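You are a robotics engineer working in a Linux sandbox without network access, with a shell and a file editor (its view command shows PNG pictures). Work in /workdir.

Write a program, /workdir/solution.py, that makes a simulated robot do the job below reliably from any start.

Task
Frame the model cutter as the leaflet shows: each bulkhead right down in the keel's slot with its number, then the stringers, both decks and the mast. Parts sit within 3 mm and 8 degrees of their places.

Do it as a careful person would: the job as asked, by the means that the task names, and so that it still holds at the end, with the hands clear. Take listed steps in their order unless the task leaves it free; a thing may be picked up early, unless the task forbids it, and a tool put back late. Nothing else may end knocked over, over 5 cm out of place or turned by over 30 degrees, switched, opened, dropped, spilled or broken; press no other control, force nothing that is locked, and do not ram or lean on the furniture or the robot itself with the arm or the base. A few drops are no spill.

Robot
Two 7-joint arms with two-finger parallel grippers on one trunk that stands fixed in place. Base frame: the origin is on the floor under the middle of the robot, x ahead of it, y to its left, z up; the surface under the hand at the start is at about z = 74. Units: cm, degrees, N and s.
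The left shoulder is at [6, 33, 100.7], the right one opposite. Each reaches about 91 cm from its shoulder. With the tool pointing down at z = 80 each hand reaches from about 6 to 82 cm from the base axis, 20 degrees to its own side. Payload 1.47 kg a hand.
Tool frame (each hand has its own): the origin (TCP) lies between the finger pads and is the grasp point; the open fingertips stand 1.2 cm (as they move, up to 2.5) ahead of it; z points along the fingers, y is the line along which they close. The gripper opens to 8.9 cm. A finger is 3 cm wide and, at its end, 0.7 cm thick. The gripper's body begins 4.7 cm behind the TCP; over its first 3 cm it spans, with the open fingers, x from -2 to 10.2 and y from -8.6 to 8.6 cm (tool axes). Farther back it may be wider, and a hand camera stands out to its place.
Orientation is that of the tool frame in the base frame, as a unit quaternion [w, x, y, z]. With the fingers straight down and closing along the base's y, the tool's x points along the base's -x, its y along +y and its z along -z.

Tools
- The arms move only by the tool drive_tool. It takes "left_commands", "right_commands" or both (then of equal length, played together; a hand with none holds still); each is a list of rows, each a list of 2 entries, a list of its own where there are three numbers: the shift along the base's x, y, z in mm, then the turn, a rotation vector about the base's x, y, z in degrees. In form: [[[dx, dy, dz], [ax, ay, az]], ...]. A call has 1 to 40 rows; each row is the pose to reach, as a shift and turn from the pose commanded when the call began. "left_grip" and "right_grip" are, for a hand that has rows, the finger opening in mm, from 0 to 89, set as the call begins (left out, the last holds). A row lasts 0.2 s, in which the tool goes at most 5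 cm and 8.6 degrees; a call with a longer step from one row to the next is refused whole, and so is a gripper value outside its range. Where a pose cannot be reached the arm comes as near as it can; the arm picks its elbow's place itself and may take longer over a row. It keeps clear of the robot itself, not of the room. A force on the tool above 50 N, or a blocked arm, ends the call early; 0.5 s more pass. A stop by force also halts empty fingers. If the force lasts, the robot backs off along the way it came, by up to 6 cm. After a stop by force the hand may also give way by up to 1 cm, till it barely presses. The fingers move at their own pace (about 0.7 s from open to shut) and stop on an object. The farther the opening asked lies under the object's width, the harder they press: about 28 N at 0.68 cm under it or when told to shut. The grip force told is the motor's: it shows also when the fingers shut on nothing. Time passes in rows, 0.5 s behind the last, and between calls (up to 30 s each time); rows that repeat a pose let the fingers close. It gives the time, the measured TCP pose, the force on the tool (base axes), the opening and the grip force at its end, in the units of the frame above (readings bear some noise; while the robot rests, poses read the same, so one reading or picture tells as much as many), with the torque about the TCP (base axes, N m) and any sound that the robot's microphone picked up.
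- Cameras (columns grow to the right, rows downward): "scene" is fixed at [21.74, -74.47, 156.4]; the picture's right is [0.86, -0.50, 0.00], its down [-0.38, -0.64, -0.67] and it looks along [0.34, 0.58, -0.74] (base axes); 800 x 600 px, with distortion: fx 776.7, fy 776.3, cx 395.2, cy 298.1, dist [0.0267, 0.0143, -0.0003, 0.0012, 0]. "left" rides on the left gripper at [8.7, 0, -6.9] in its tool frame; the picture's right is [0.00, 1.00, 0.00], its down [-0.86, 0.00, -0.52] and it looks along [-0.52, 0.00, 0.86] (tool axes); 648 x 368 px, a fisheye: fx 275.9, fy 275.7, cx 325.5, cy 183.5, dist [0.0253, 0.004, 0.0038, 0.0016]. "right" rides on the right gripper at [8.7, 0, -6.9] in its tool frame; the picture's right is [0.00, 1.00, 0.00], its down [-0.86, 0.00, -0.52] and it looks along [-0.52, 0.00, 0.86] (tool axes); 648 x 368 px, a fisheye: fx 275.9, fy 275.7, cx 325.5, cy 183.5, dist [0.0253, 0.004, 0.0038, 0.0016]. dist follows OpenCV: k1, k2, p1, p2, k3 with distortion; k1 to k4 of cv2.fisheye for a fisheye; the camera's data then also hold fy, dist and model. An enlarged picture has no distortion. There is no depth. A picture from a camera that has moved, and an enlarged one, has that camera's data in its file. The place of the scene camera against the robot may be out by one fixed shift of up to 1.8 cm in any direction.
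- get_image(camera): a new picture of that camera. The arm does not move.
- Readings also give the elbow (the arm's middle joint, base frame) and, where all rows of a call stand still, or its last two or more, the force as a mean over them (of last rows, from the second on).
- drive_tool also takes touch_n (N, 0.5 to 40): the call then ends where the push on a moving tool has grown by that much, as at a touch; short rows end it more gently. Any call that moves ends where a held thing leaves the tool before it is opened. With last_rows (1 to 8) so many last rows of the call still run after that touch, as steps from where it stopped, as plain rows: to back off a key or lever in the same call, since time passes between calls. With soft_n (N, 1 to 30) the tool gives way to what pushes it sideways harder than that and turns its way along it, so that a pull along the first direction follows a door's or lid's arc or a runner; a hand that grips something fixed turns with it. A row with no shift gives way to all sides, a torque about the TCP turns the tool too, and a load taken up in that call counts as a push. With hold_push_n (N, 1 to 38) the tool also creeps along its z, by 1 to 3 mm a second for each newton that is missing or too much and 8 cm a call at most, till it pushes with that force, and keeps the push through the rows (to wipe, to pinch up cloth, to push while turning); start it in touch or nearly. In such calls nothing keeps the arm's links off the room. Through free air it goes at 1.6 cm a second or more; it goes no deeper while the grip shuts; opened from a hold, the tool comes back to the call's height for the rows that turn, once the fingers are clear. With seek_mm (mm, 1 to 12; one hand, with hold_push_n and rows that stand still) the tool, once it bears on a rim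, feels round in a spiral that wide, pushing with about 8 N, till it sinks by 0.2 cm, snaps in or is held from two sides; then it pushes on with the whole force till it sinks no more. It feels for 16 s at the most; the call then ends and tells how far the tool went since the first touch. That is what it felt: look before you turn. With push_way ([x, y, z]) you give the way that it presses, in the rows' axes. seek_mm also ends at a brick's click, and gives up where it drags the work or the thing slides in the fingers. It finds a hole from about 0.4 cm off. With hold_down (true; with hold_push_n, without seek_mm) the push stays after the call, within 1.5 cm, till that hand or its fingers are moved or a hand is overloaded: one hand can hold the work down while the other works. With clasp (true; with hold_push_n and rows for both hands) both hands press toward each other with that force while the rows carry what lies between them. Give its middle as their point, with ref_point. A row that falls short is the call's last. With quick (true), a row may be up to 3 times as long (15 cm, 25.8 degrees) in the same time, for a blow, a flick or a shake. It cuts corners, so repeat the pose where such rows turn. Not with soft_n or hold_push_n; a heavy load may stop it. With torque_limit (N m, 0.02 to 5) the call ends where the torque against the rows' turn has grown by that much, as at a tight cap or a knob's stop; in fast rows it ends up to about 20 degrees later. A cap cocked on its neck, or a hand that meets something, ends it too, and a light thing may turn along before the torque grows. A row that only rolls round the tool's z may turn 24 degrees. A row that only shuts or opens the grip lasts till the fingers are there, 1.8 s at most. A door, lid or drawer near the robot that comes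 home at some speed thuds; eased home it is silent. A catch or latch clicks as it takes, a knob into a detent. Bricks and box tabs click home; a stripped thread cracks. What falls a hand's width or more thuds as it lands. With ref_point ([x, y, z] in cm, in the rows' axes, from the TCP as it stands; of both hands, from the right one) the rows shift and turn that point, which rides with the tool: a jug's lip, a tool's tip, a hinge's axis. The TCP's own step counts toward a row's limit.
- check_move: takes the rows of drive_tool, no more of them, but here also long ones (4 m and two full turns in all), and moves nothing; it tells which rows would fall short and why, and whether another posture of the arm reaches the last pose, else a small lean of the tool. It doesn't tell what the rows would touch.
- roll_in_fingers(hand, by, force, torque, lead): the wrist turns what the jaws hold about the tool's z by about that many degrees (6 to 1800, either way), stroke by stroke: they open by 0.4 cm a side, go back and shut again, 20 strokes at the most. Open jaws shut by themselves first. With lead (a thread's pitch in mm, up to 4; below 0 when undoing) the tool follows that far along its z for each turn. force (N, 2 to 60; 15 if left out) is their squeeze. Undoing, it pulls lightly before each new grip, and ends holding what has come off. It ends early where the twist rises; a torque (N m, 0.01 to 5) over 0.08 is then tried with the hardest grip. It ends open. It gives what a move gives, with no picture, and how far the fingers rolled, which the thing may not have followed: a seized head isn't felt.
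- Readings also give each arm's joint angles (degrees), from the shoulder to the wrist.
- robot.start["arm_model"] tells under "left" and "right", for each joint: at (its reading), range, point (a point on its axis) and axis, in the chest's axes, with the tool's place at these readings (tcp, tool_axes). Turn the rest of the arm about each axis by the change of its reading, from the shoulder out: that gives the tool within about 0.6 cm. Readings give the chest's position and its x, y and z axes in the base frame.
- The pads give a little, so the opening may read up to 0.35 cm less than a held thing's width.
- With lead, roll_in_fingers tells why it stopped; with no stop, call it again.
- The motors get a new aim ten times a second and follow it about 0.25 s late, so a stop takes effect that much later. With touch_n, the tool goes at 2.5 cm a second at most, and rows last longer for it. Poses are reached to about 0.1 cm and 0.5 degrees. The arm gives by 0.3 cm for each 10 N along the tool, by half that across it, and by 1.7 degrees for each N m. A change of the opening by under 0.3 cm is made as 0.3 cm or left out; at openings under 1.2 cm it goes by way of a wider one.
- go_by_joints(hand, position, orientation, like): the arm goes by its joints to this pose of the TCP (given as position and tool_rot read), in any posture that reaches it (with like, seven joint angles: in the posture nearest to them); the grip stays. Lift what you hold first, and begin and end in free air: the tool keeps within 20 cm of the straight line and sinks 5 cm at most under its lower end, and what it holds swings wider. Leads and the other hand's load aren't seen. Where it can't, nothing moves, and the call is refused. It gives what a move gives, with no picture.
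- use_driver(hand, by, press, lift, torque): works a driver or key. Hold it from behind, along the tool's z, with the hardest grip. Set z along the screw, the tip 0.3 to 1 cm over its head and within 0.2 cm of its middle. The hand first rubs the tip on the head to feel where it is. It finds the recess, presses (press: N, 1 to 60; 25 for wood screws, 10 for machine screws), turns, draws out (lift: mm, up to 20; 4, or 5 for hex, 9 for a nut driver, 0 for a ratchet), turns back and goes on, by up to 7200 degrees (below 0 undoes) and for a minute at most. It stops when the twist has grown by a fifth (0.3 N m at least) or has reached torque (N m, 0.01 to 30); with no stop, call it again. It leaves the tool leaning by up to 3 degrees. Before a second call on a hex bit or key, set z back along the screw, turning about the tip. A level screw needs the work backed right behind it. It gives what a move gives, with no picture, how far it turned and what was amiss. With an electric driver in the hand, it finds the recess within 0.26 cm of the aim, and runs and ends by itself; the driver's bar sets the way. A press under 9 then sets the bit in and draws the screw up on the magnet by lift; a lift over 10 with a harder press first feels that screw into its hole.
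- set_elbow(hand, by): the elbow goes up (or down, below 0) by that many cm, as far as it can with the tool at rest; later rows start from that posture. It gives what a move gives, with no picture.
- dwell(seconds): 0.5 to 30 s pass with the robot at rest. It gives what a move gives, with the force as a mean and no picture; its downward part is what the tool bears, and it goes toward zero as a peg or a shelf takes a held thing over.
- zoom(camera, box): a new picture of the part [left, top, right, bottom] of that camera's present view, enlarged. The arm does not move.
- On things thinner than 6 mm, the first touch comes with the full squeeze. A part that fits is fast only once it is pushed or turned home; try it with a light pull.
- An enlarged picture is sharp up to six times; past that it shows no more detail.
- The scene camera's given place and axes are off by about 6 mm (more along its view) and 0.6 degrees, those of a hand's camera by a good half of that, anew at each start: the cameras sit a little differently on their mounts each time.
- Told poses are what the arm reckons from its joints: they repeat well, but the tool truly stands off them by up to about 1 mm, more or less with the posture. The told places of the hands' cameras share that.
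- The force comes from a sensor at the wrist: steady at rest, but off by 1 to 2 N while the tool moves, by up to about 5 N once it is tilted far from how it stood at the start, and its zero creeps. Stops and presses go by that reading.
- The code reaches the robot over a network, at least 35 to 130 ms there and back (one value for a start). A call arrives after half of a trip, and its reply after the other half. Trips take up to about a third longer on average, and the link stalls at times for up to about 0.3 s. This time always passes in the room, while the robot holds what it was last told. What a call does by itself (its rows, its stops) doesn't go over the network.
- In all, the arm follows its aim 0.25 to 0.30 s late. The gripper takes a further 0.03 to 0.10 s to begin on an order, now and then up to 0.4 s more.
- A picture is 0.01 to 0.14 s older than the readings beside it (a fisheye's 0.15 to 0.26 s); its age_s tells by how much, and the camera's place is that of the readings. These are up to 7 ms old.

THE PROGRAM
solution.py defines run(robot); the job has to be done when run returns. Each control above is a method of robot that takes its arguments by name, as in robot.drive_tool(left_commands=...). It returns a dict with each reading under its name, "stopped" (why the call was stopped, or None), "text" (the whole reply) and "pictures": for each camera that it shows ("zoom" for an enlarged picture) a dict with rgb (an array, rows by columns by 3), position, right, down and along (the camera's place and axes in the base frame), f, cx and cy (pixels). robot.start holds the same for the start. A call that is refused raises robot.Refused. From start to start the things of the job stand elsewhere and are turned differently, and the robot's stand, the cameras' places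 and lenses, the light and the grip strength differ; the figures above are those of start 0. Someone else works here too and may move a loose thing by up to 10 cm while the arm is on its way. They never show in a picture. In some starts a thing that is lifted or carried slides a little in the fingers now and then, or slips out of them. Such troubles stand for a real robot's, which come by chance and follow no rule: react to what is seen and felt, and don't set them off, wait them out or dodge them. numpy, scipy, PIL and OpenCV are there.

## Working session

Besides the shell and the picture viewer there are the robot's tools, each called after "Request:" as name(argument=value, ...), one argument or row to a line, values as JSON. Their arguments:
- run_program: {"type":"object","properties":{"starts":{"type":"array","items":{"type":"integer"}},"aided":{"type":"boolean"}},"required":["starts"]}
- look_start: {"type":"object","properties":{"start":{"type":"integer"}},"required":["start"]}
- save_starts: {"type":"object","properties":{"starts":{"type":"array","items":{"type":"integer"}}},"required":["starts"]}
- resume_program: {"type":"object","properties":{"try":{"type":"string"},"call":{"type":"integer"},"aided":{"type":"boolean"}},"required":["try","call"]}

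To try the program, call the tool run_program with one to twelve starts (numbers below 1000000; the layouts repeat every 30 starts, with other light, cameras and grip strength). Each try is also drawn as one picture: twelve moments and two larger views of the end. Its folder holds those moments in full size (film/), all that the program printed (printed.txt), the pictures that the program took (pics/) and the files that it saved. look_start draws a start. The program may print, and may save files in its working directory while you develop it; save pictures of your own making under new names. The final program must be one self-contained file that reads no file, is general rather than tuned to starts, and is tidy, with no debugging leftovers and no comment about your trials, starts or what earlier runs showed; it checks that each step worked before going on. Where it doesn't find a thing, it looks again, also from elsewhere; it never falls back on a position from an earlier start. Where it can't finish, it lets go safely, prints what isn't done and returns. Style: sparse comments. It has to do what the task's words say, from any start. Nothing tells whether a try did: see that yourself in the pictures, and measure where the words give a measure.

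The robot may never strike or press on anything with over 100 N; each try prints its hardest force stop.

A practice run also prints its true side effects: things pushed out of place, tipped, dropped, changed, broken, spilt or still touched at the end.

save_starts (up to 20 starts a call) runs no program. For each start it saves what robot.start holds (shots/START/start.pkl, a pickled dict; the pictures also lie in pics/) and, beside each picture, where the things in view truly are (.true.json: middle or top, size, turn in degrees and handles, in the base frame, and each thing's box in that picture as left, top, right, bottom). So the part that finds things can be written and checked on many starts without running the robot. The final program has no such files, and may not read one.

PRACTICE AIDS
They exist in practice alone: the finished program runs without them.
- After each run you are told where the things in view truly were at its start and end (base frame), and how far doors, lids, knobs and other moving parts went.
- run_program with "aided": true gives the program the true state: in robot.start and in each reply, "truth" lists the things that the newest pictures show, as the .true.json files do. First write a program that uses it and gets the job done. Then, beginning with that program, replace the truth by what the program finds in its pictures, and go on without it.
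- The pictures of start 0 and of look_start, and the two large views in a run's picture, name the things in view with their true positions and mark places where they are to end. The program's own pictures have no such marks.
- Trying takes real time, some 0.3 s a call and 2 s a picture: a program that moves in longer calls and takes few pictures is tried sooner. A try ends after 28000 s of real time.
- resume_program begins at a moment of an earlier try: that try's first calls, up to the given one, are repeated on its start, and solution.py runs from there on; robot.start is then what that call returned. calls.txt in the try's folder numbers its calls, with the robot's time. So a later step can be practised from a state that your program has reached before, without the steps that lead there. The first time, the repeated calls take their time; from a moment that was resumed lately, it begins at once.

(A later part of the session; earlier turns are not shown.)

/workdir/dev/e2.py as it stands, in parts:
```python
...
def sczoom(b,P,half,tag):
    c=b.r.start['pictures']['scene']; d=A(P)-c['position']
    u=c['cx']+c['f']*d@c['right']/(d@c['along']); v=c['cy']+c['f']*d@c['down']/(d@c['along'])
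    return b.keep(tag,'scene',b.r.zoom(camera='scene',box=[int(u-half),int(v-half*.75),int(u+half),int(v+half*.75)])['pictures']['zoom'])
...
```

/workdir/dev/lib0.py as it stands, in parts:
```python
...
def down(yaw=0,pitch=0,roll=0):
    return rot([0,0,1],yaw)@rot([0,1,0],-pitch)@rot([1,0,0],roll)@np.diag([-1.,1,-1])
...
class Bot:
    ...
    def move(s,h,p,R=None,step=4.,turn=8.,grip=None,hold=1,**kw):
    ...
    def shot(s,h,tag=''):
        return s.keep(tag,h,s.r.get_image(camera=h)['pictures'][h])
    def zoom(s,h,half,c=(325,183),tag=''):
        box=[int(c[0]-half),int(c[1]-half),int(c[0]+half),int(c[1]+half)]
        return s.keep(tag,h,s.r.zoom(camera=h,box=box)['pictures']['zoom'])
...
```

View /workdir/dev/m_a.png

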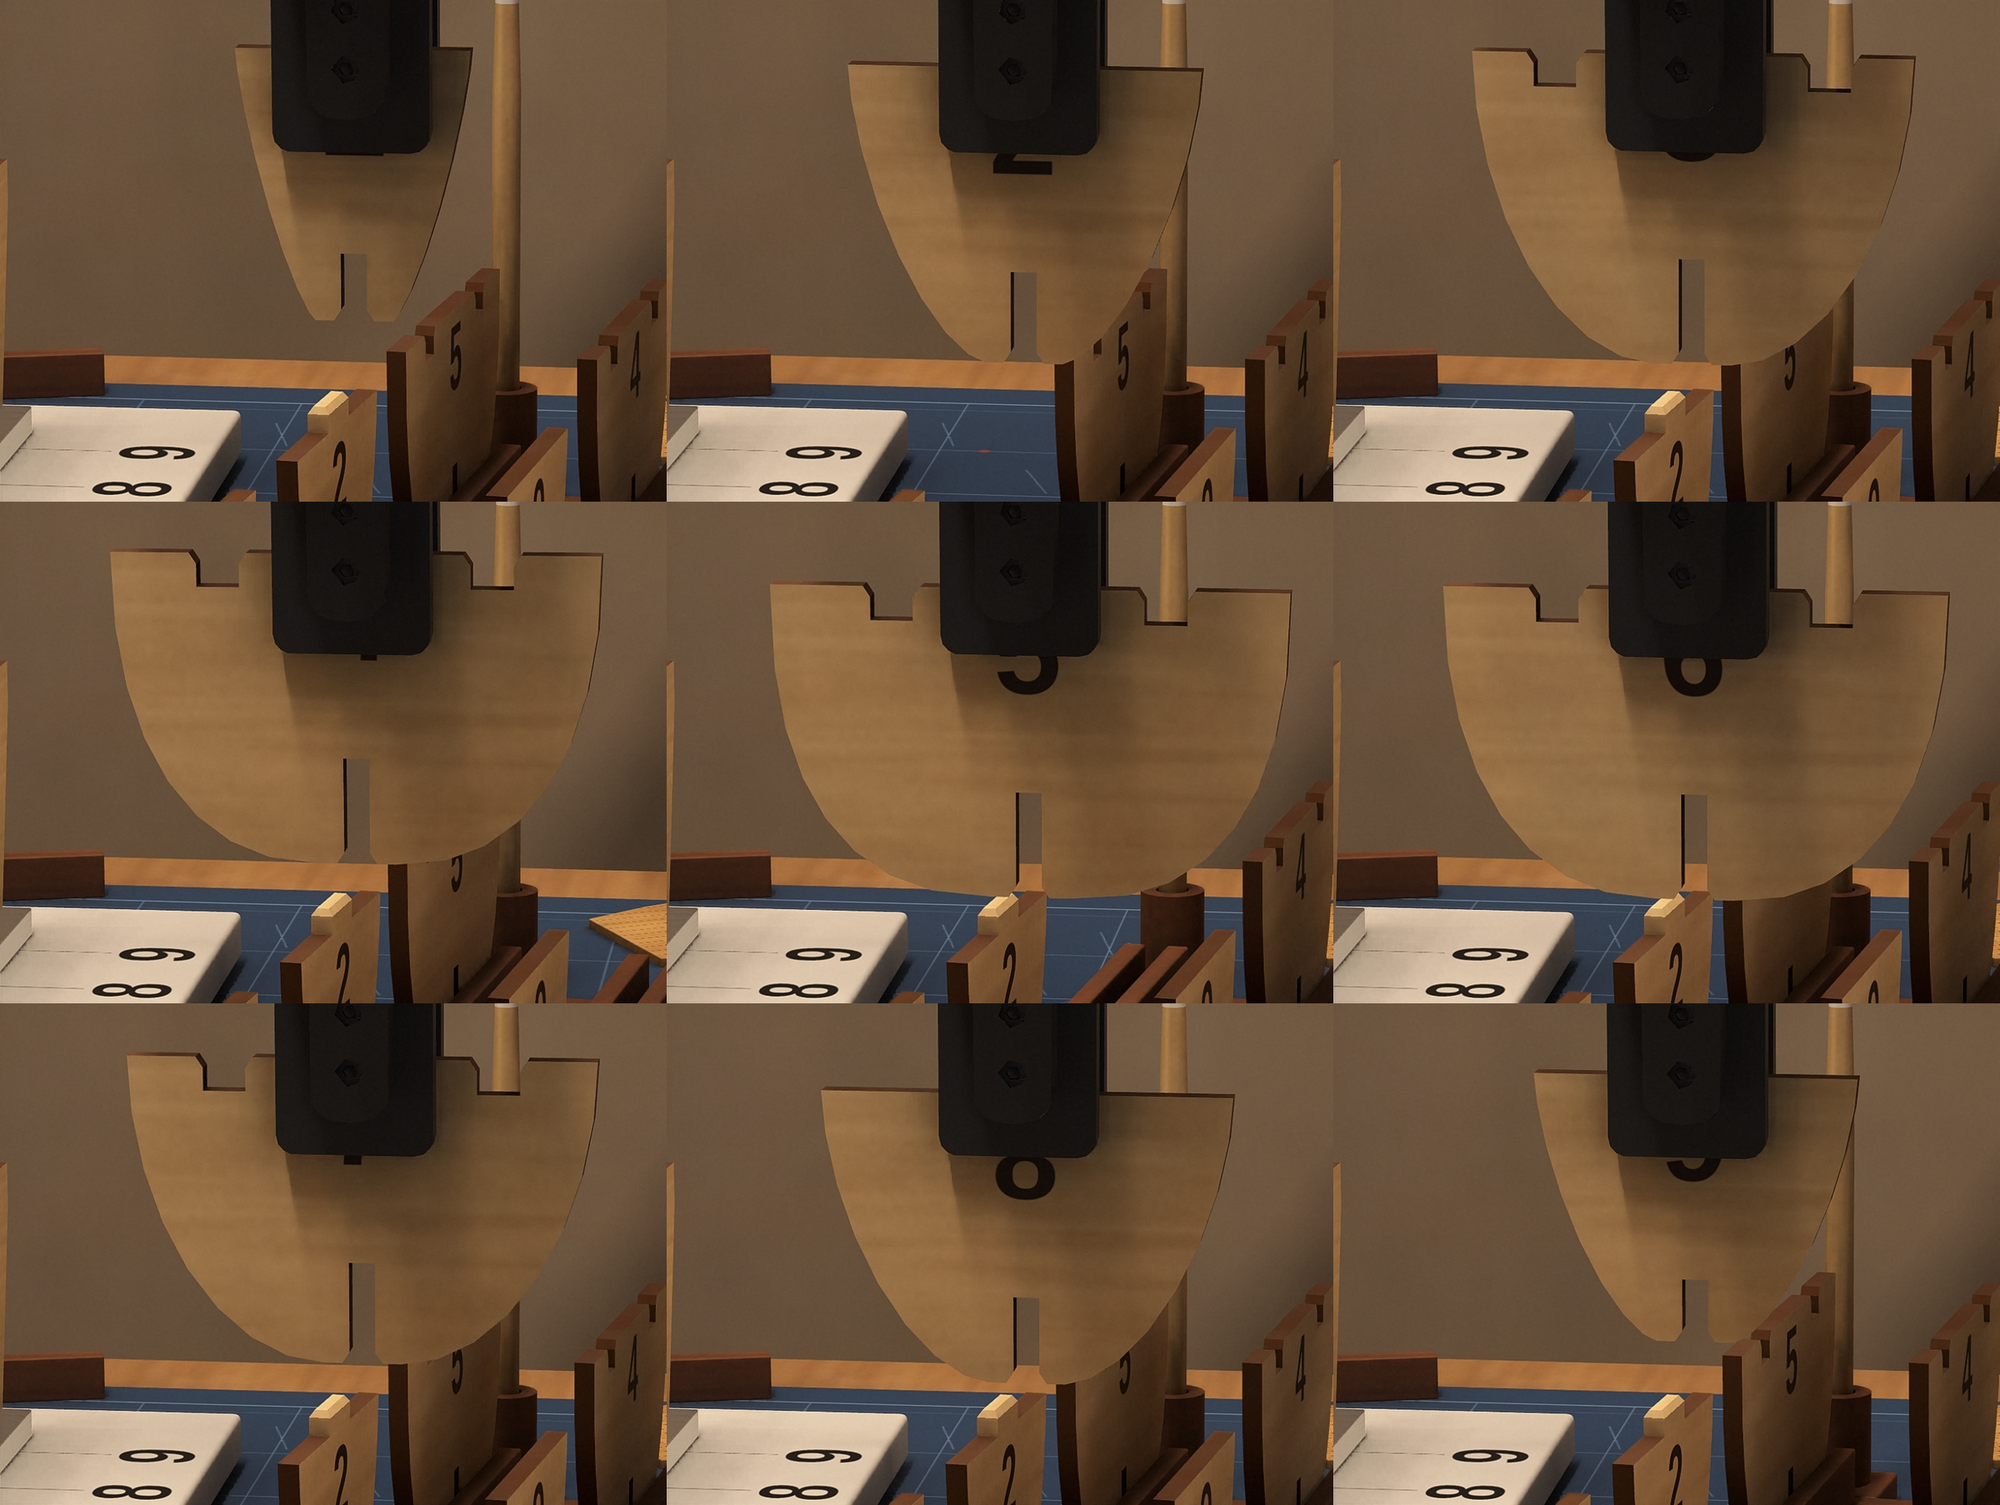

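View /workdir/dev/m.png

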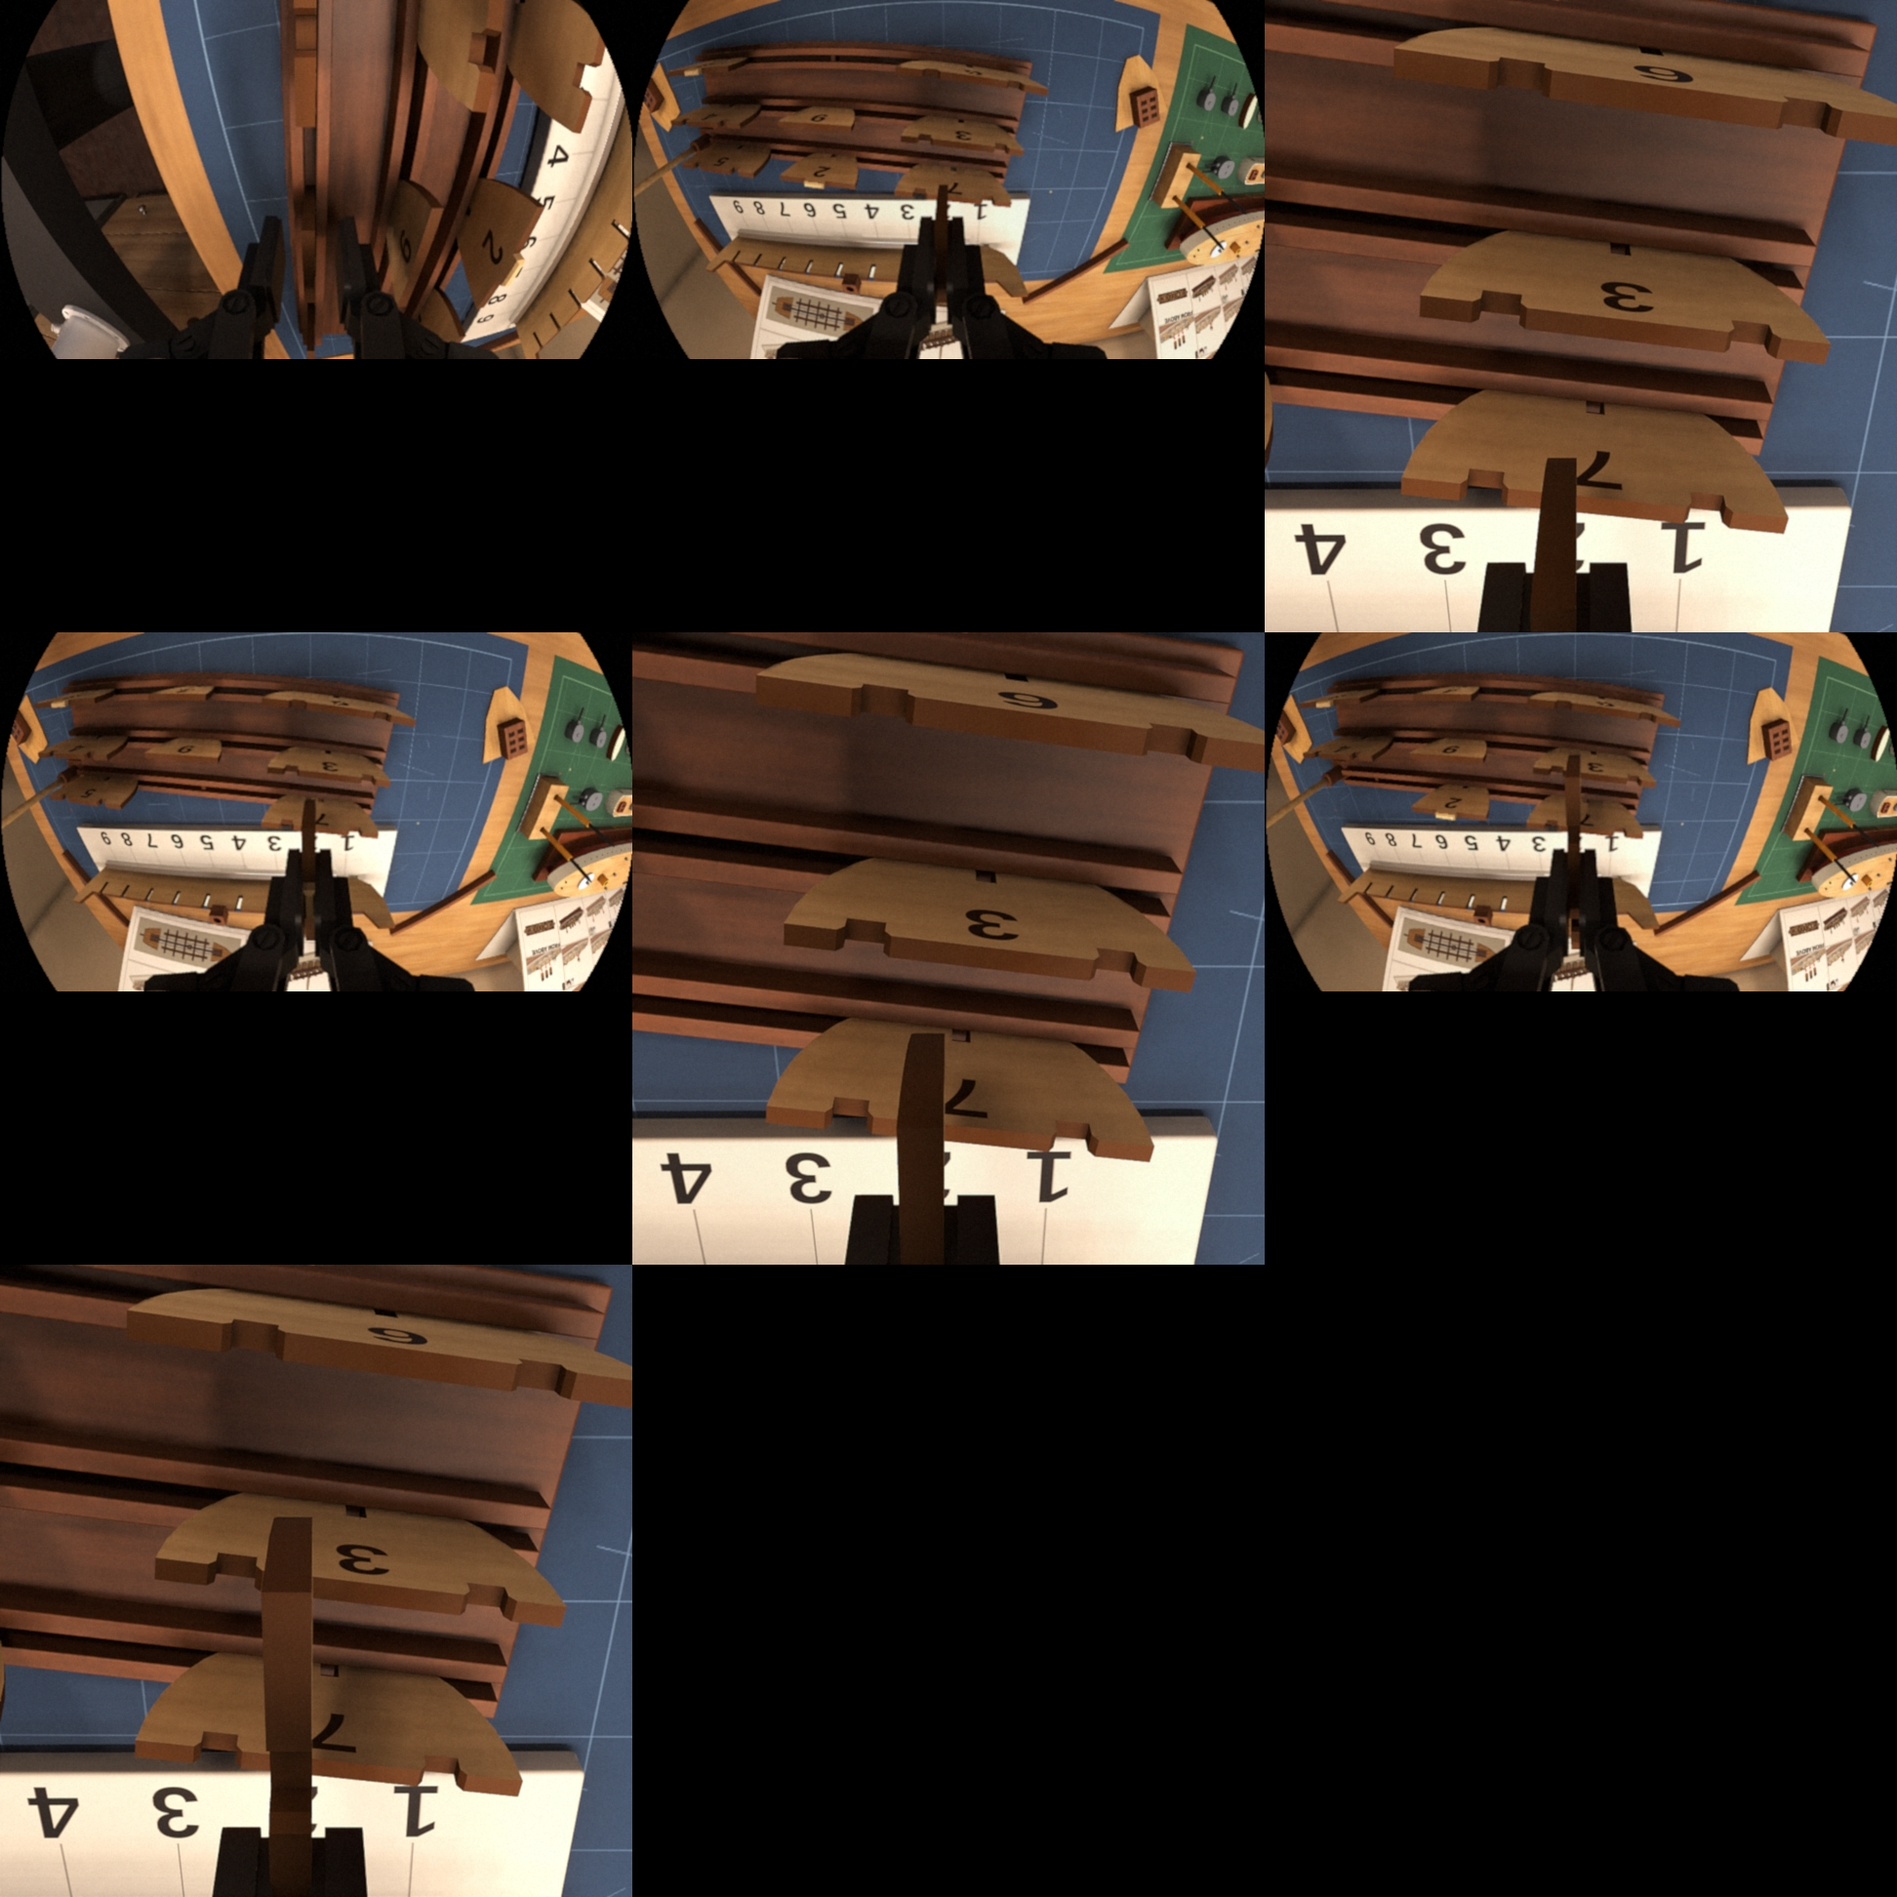

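```bash
cd /workdir; cat > dev/rect.py <<'E'
import numpy as np, cv2, pickle
A=np.array
def load(run): return pickle.load(open(f'/workdir/runs/{run}/log.pkl','rb'))
def proj(p,P):
    d=P-p['position']; z=d@p['along']
    return np.stack([p['cx']+p['f']*(d@p['right'])/z,p['cy']+p['f']*(d@p['down'])/z],-1)
def rect(p,o,a,b,ra,rb,s=60,grid=1.):
    ga=np.arange(ra[0],ra[1],1/s); gb=np.arange(rb[1],rb[0],-1/s)
    P=A(o)+ga[None,:,None]*A(a)+gb[:,None,None]*A(b)
    uv=proj(p,P).astype(np.float32)
    im=cv2.remap(p['rgb'],uv[...,0],uv[...,1],cv2.INTER_CUBIC)
    im=(255*(im/255.)**.7).astype(np.uint8)
    ov=im.copy()
    for x in np.arange(np.ceil(ra[0]),ra[1],grid):
        X=int(round((x-ra[0])*s)); cv2.line(ov,(X,0),(X,im.shape[0]),(0,255,255),1); cv2.putText(im,f'{x:g}',(X+2,12),0,.4,(255,255,0));cv2.putText(ov,f'{x:g}',(X+2,12),0,.4,(255,255,0))
    for y in np.arange(np.ceil(rb[0]),rb[1],grid):
        Y=int(round((rb[1]-y)*s)); cv2.line(ov,(0,Y),(im.shape[1],Y),(0,255,255),1); cv2.putText(im,f'{y:g}',(2,Y-2),0,.4,(255,255,0));cv2.putText(ov,f'{y:g}',(2,Y-2),0,.4,(255,255,0))
    return cv2.addWeighted(im,.7,ov,.3,0)
def save(im,f='/workdir/dev/m.png'): cv2.imwrite(f,im[...,::-1])
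E
cat > dev/t.py <<'E'
from rect import *
L=load('005_start29')
o=[57.6-.25,-9,74]
a=rect(L[3]['pic'],o,[0,-1,0],[0,0,1],(-22,0),(0,10),80)
b=rect(L[5]['pic'],o,[0,-1,0],[0,0,1],(0,22),(0,10),80)
save(np.vstack([a,b]))
E
cd dev; python3 t.py
```

```text
(no output)
```

View /workdir/dev/m.png

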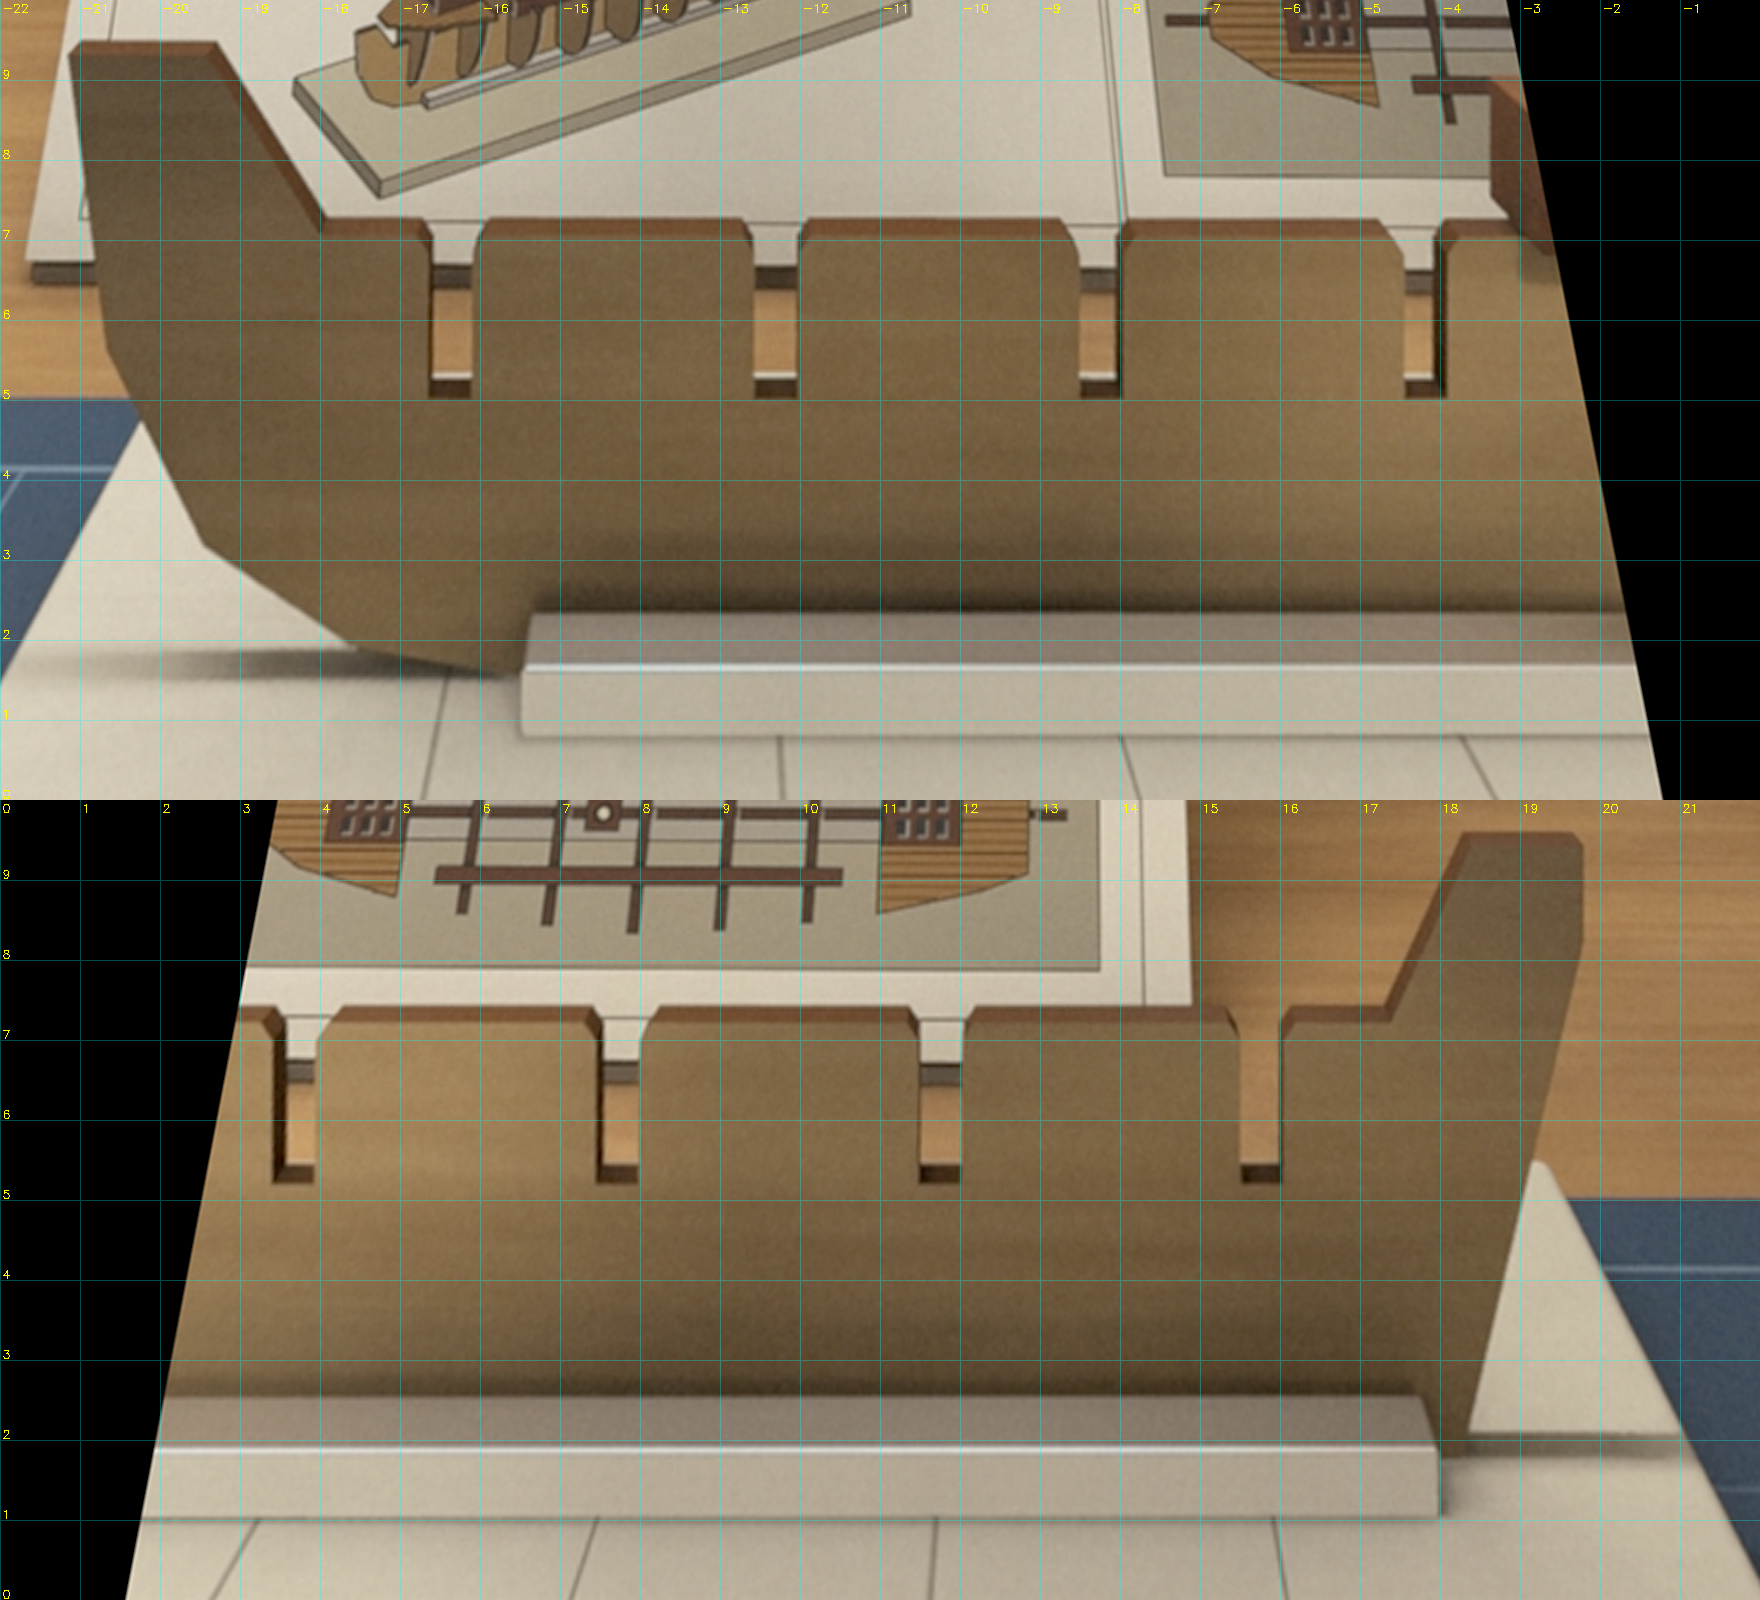

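```bash
cd /workdir; cat >> dev/lib0.py <<'E'
class Chain:
    def __init__(s,m,chest):
        s.q0=A(m['at']); s.pts=A(m['point'])+chest; s.ax=A(m['axis']); s.ax/=np.linalg.norm(s.ax,axis=1)[:,None]
        s.tcp=A(m['tcp'])+chest; s.R=A(m['tool_axes']).T; s.lim=A(m['range'])
    def fk(s,q):
        R=np.eye(3); t=np.zeros(3); P=[];X=[]
        for p,a,d in zip(s.pts,s.ax,np.radians(A(q)-s.q0)):
            P.append(R@p+t); X.append(R@a)
            Q=cv2.Rodrigues(a*d)[0]; t=t+R@(p-Q@p); R=R@Q
        return R@s.tcp+t,R@s.R,A(P),A(X)
    def ik(s,p,R,j3=0.):
        sg=np.sign(s.pts[0][1]); d=A(p)-s.pts[0]
        q=A([-sg*np.degrees(np.arctan2(d[1],d[0]))-j3,10,j3,100,0,70,0.]); fr=[0,1,3,4,5,6]
        for i in range(60):
            t,Q,P,X=s.fk(q)
            e=np.r_[p-t,20*Rot.from_matrix(R@Q.T).as_rotvec()]
            if i==0: q[6]+=np.degrees(e[3:]@X[6]/20); continue
            if np.abs(e).max()<.01: break
            J=np.hstack([np.cross(X,t-P),20*X]).T[:,fr]
            dq=np.degrees(np.linalg.solve(J.T@J+np.eye(6)*.5,J.T@e)); q[fr]+=dq*min(1,20/np.abs(dq).max())
        else: return None
        q[6]=(q[6]+180)%360-180
        return q
E
cat > dev/t.py <<'E'
exec(open('/workdir/dev/lib0.py').read())
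d=pickle.load(open('/workdir/shots/29/start.pkl','rb'))
for h in ('left','right'):
    C=Chain(d['arm_model'][h],A(d['chest position'])); sg=1 if h=='left' else -1
    for p,y,pi in [((45,20,105),0,0),((45,20,105),90,0),((45,20,105),180,0),((45,20,105),270,0),((27,41,77),180,0),((27,41,95),180,0),((25,25,82),90,0),((70,7,82),180,0),((70,3,82),180,0),((70,3,92),180,0),((70,-3,82),180,-15),((77,35,76),180,0),((77,35,90),180,0),((56,-2,82),90,0),((58,37,82),0,0)]:
        p=A(p)*[1,sg,1]; q=C.ik(p,down(y*sg,pi))
        print(h,p,y*sg,pi,None if q is None else (q.round(0),C.fk(q)[2][3].round(0)))
E
python3 dev/t.py
```

```text
left [ 45  20 105] 0 0 (array([  18.,  -13.,    0.,  117.,    0.,   76., -162.]), array([  4.,  33., 130.]))
left [ 45  20 105] 90 0 (array([ 18., -13.,   0., 117.,   0.,  76., -72.]), array([  4.,  34., 130.]))
left [ 45  20 105] 180 0 (array([ 18., -13.,   0., 117.,   0.,  76.,  18.]), array([  4.,  34., 130.]))
left [ 45  20 105] 270 0 (array([ 18., -13.,   0., 117.,   0.,  76., 108.]), array([  4.,  33., 130.]))
left [27 41 77] 180 0 (array([-21., -22.,   0., 178.,   0.,  24., -21.]), array([  0.,  31., 130.]))
left [27 41 95] 180 0 (array([-21., -53.,   0., 160.,   0.,  72., -21.]), array([-13.,  26., 123.]))
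left [25 25 82] 90 0 (array([ 23., -45.,   0., 179.,   0.,  45., -67.]), array([ -9.,  40., 125.]))
left [70  7 82] 180 0 (array([22., 55.,  0., 59.,  0., 66., 22.]), array([ 31.,  23., 113.]))
left [70  3 82] 180 0 (array([25., 61.,  0., 48.,  0., 71., 25.]), array([ 31.,  21., 110.]))
left [70  3 92] 180 0 None
left [70 -3 82] 180 -15 (array([ 31.,  54.,   0.,  65., -10.,  49.,  37.]), array([ 29.,  19., 114.]))
left [77 35 76] 180 0 (array([-2., 67.,  0., 47.,  0., 66., -2.]), array([ 35.,  34., 108.]))
left [77 35 90] 180 0 None
left [56 -2 82] 90 0 (array([ 35.,  36.,   0.,  91.,   0.,  53., -55.]), array([ 24.,  21., 121.]))
left [58 37 82] 0 0 (array([ -4.,  21.,   0., 116.,   0.,  44., 176.]), array([ 21.,  34., 126.]))
right [ 45 -20 105] 0 0 (array([  18.,  -13.,    0.,  117.,    0.,   76., -162.]), array([  4., -34., 130.]))
right [ 45 -20 105] -90 0 (array([ 18., -13.,   0., 117.,   0.,  76., -72.]), array([  4., -34., 130.]))
right [ 45 -20 105] -180 0 (array([ 18., -13.,   0., 117.,   0.,  76.,  18.]), array([  4., -34., 130.]))
right [ 45 -20 105] -270 0 (array([ 18., -13.,   0., 117.,   0.,  76., 108.]), array([  4., -34., 130.]))
right [ 27 -41  77] -180 0 (array([-21., -22.,   0., 178.,   0.,  24., -21.]), array([  0., -31., 130.]))
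right [ 27 -41  95] -180 0 (array([-21., -53.,   0., 160.,   0.,  72., -21.]), array([-13., -26., 123.]))
right [ 25 -25  82] -90 0 (array([ 23., -44.,   0., 179.,   0.,  45., -67.]), array([ -9., -40., 125.]))
right [70 -7 82] -180 0 (array([22., 55.,  0., 59.,  0., 66., 22.]), array([ 31., -23., 113.]))
right [70 -3 82] -180 0 (array([25., 61.,  0., 48.,  0., 71., 25.]), array([ 32., -21., 110.]))
right [70 -3 92] -180 0 None
right [70  3 82] -180 -15 (array([ 31.,  54.,   0.,  65., -10.,  49.,  37.]), array([ 29., -19., 114.]))
right [ 77 -35  76] -180 0 (array([-2., 67.,  0., 47.,  0., 66., -2.]), array([ 35., -34., 108.]))
right [ 77 -35  90] -180 0 None
right [56  2 82] -90 0 (array([ 35.,  36.,   0.,  91.,   0.,  53., -55.]), array([ 24., -21., 121.]))
right [ 58 -37  82] 0 0 (array([ -4.,  21.,   0., 116.,   0.,  43., 176.]), array([ 21., -34., 126.]))
```

```bash
cd /workdir; cat > dev/e3.py <<'E'
def run(robot):
    b=Bot(robot)
    C={h:Chain(robot.start['arm_model'][h],A(robot.start['chest position'])) for h in('left','right')}
    def joints(h,p,R):
        q=C[h].ik(p,R); x,y,z,w=Rot.from_matrix(R).as_quat()
        b.last=robot.go_by_joints(hand=h,position=list(map(float,p)),orientation=[w,x,y,z],like=q.tolist())
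        print('joints',q.round(0),b.last[h+'_joint angles'],b.last[h+'_position'],b.last['stopped'],b.last['time'])
    import builtins,io,contextlib
    def aim(h,t,d,y,p=0):
        with contextlib.redirect_stdout(io.StringIO()): b.aim(h,t,d,y,p)
        print(y,p,b.last[h+'_position'],b.last[h+'_joint angles'],b.last['stopped'])
    joints('left',[45,38,106],down(180))
    h='right'
    joints(h,[45,-20,106],down(-180))
    b.shot(h,'over'); b.shot('left','over')
    b.move(h,[60,-12,96],down(-180))
    def step(d,rv=(0,0,0)):
        b.last=robot.drive_tool(right_commands=[[list(d),list(rv)]]); print(d,rv,b.last[h+'_position'],b.last[h+'_tool_rot'],b.last[h+'_joint angles'])
    for k in range(5): step([0,.3,0])
    for k in range(6): step([0,-.3,0])
    for k in range(4): step([.3,0,0])
    for k in range(5): step([-.3,0,0])
    for k in range(4): step([0,0,-2])
    for k in range(3): step([0,0,0])
    K=A([61.9,-11.6,78]); u=A([np.cos(np.radians(-86)),np.sin(np.radians(-86)),0])
    b.move(h,[60,-12,100],down(-180))
    for y,p,ss in((-270,0,(13,0,-8)),(-180,0,(-10,0,13)),(-90,0,(10,0,-13)),(-10,0,(-13,0,13)),(-10,22,(13,0,-13))):
        for s in ss:
            aim(h,K+s*u,28,y,p); b.zoom(h,100,tag='keel')
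    b.move(h,[55,-12,100],down(-10))
    Rk=A([39.8,-10.1,78])
    for y,p in((-10,5),(-90,0),(-180,5)):
        for s in (12,0,-12) if y!=-90 else (-12,0,12):
            aim(h,Rk+[0,-s,0],31,y,p); b.zoom(h,85,tag='rack')
    b.move(h,[45,-30,100],down(-180))
    for y in(-180,-270,-90,-20):
        aim(h,[38.2,-39.4,75],33,y,0); b.zoom(h,54,tag='aft')
    for y in(-20,-90):
        aim(h,[44.6,-29.1,82],28,y,15); b.zoom(h,80,tag='mast')
    aim(h,[56.3,-40.2,75],28,-76);b.zoom(h,100,tag='str')
    b.move(h,[45,-38,106],down(-180))
    h='left'
    for y in(180,270,90,10):
        aim(h,[40.3,17,75],33,y,0); b.zoom(h,54,tag='fore')
    b.move(h,[52,5,95],down(90))
    b.move(h,[57.5,-9,88],down(94))
    for g in (0,25,60):
        b.move(h,[57.5,-9,88],down(94),grip=g,hold=4); b.zoom(h,100,c=(325,265),tag='fing')
    b.save()
E
cat dev/lib0.py dev/e3.py > solution.py
```

```text
(no output)
```

Request:
run_program(
  starts=[17],
  aided=true,
)

```text
start 17: the program ran to its end; ended at 117 s after 114 calls; force stops 0; side effects: none; picture: runs/007_start17/film.png
truly, at the start (base frame, cm): cutter keel middle [61.9, -11.6, 78.6], turned -86.0 degrees; number one bulkhead middle [35.0, -10.1, 77.6], turned -90.0 degrees; number two bulkhead middle [44.6, -10.1, 78.1], turned -90.0 degrees; number three bulkhead middle [39.8, 1.7, 78.0], turned -90.0 degrees; number four bulkhead middle [39.8, -21.9, 78.0], turned -90.0 degrees; number five bulkhead middle [44.6, -21.9, 78.0], turned -90.0 degrees; number six bulkhead middle [35.0, 1.7, 78.0], turned -90.0 degrees; number seven bulkhead middle [44.6, 1.7, 77.9], turned -90.0 degrees; number eight bulkhead middle [35.0, -21.9, 78.1], turned -90.0 degrees; number nine bulkhead middle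 [39.8, -10.1, 77.5], turned -90.0 degrees; stringer middle [71.2, 15.8, 74.7], turned 167.0 degrees; stringer middle [56.3, -40.2, 74.7], turned 14.0 degrees; pointed fore deck middle [40.3, 17.0, 74.9], turned -6.0 degrees; blunt aft deck middle [38.2, -39.4, 74.9], turned 0.0 degrees; wooden mast middle [44.6, -29.1, 82.3], turned 90.0 degrees; mast middle [49.4, 29.8, 80.5], turned -90.0 degrees
truly, at the end (base frame, cm): cutter keel middle [61.9, -11.6, 78.6], turned -86.0 degrees; number one bulkhead middle [35.0, -10.1, 77.6], turned -90.0 degrees; number two bulkhead middle [44.6, -10.1, 78.1], turned -90.0 degrees; number three bulkhead middle [39.8, 1.7, 78.0], turned -90.0 degrees; number four bulkhead middle [39.8, -21.9, 78.0], turned -90.0 degrees; number five bulkhead middle [44.6, -21.9, 78.0], turned -90.0 degrees; number six bulkhead middle [35.0, 1.7, 78.0], turned -90.0 degrees; number seven bulkhead middle [44.6, 1.7, 77.9], turned -90.0 degrees; number eight bulkhead middle [35.0, -21.9, 78.1], turned -90.0 degrees; number nine bulkhead middle [39.8, -10.1, 77.5], turned -90.0 degrees; stringer middle [71.2, 15.8, 74.7], turned 167.0 degrees; stringer middle [56.3, -40.2, 74.7], turned 14.0 degrees; pointed fore deck middle [40.3, 17.0, 74.9], turned -6.0 degrees; blunt aft deck middle [38.2, -39.4, 74.9], turned 0.0 degrees; wooden mast middle [44.6, -29.1, 82.3], turned 90.0 degrees; bulkhead rack middle [39.8, -11.6, 75.7], turned -90.0 degrees
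48, 97.01] [-19.6, -23.0, 70.1, 123.7, 19.4, 63.2, -129.3] None
pic 20 rack
-90 0 [39.81, 9.15, 97.54] [-68.6, -37.3, 101.4, 96.6, 37.2, 78.1, -63.5] None
pic 21 rack
-90 0 [39.82, -2.83, 97.66] [-48.6, -31.1, 77.9, 117.6, 32.1, 72.2, -73.4] None
pic 22 rack
-90 0 [39.75, -14.69, 97.63] [-40.0, -35.2, 57.7, 130.8, 30.6, 72.5, -87.8] None
pic 23 rack
-180 5 [48.81, -22.03, 96.91] [-83.1, -38.3, 80.2, 114.7, 37.5, 81.5, -15.7] None
pic 24 rack
-180 5 [48.81, -10.09, 96.92] [-81.6, -42.1, 88.1, 105.3, 42.8, 84.7, -3.5] None
pic 25 rack
-180 5 [48.83, 1.88, 96.88] [-88.1, -47.2, 99.3, 87.8, 47.1, 89.8, 9.9] None
pic 26 rack
move right [ 45 -30 100] err [ 0.01 -0.08  0.02] [0.23 0.11 0.11] F [-0.2, 0.1, 0.2] w 8.87 0.1 None t 84.4
-180 0 [46.6, -39.4, 96.41] [-82.3, -29.2, 64.5, 127.8, 28.5, 68.1, -32.2] None
pic 27 aft
-270 0 [38.19, -47.81, 96.34] [-97.2, -48.5, 58.0, 136.1, 40.4, 78.7, 29.7] None
pic 28 aft
-90 0 [38.12, -33.03, 96.41] [-122.5, -115.9, 37.3, 133.8, 71.2, 144.9, 175.5] None
pic 29 aft
-20 0 [30.31, -36.52, 96.33] [-101.0, -98.9, 45.1, 147.4, 53.9, 120.9, 125.0] None
pic 30 aft
-20 15 [35.23, -25.66, 97.04] [-76.4, -108.1, 45.6, 149.1, 66.6, 114.1, 155.2] None
pic 31 mast
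-90 15 [37.97, -23.83, 97.09] [-87.5, -115.7, 43.3, 140.4, 71.5, 123.8, 175.4] None
pic 32 mast
-76 0 [38.92, -24.65, 96.92] [-91.3, -115.5, 43.3, 139.2, 73.0, 125.2, 175.2] None
pic 33 str
move right [ 45 -38 106] err [-6.06 13.19 -8.96] [-16.84   6.06 136.78] F [-0.3, 0.1, 0.0] w 8.87 0.1 None t 100.5
180 0 [48.66, 16.95, 96.41] [4.5, -2.3, 15.7, 119.9, 1.2, 62.4, 19.4] None
pic 34 fore
270 0 [40.24, 25.39, 96.31] [-6.3, -23.5, 17.1, 139.5, 7.2, 63.7, 96.4] None
pic 35 fore
90 0 [40.38, 15.18, 96.28] [-70.9, -77.4, 62.1, 126.9, 62.3, 103.8, 175.3] None
pic 36 fore
10 0 [32.02, 15.61, 96.42] [-55.4, -83.0, 54.2, 139.4, 57.1, 106.5, 168.0] None
pic 37 fore
move left [52  5 95] err [-17.59   9.33   1.18] [  0.17  -0.   -70.44] F [-0.6, 0.0, 0.6] w 8.87 0.0 None t 112.0
move left [57.5 -9.  88. ] err [-23.    23.25   8.16] [  0.18  -0.17 -73.96] F [-0.2, 0.0, -0.2] w 8.87 0.1 None t 112.8
move left [57.5 -9.  88. ] err [-23.    23.26   8.16] [  0.18  -0.17 -73.96] F [-0.1, 0.1, 0.0] w 0.0 20.6 None t 114.2
pic 38 fing
move left [57.5 -9.  88. ] err [-23.    23.26   8.16] [  0.18  -0.17 -73.96] F [-0.1, -0.1, 0.0] w 2.49 0.1 None t 115.6
pic 39 fing
move left [57.5 -9.  88. ] err [-23.    23.26   8.16] [  0.18  -0.17 -73.96] F [-0.1, 0.0, 0.1] w 6.0 0.1 None t 116.9
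pic 40 fing
```

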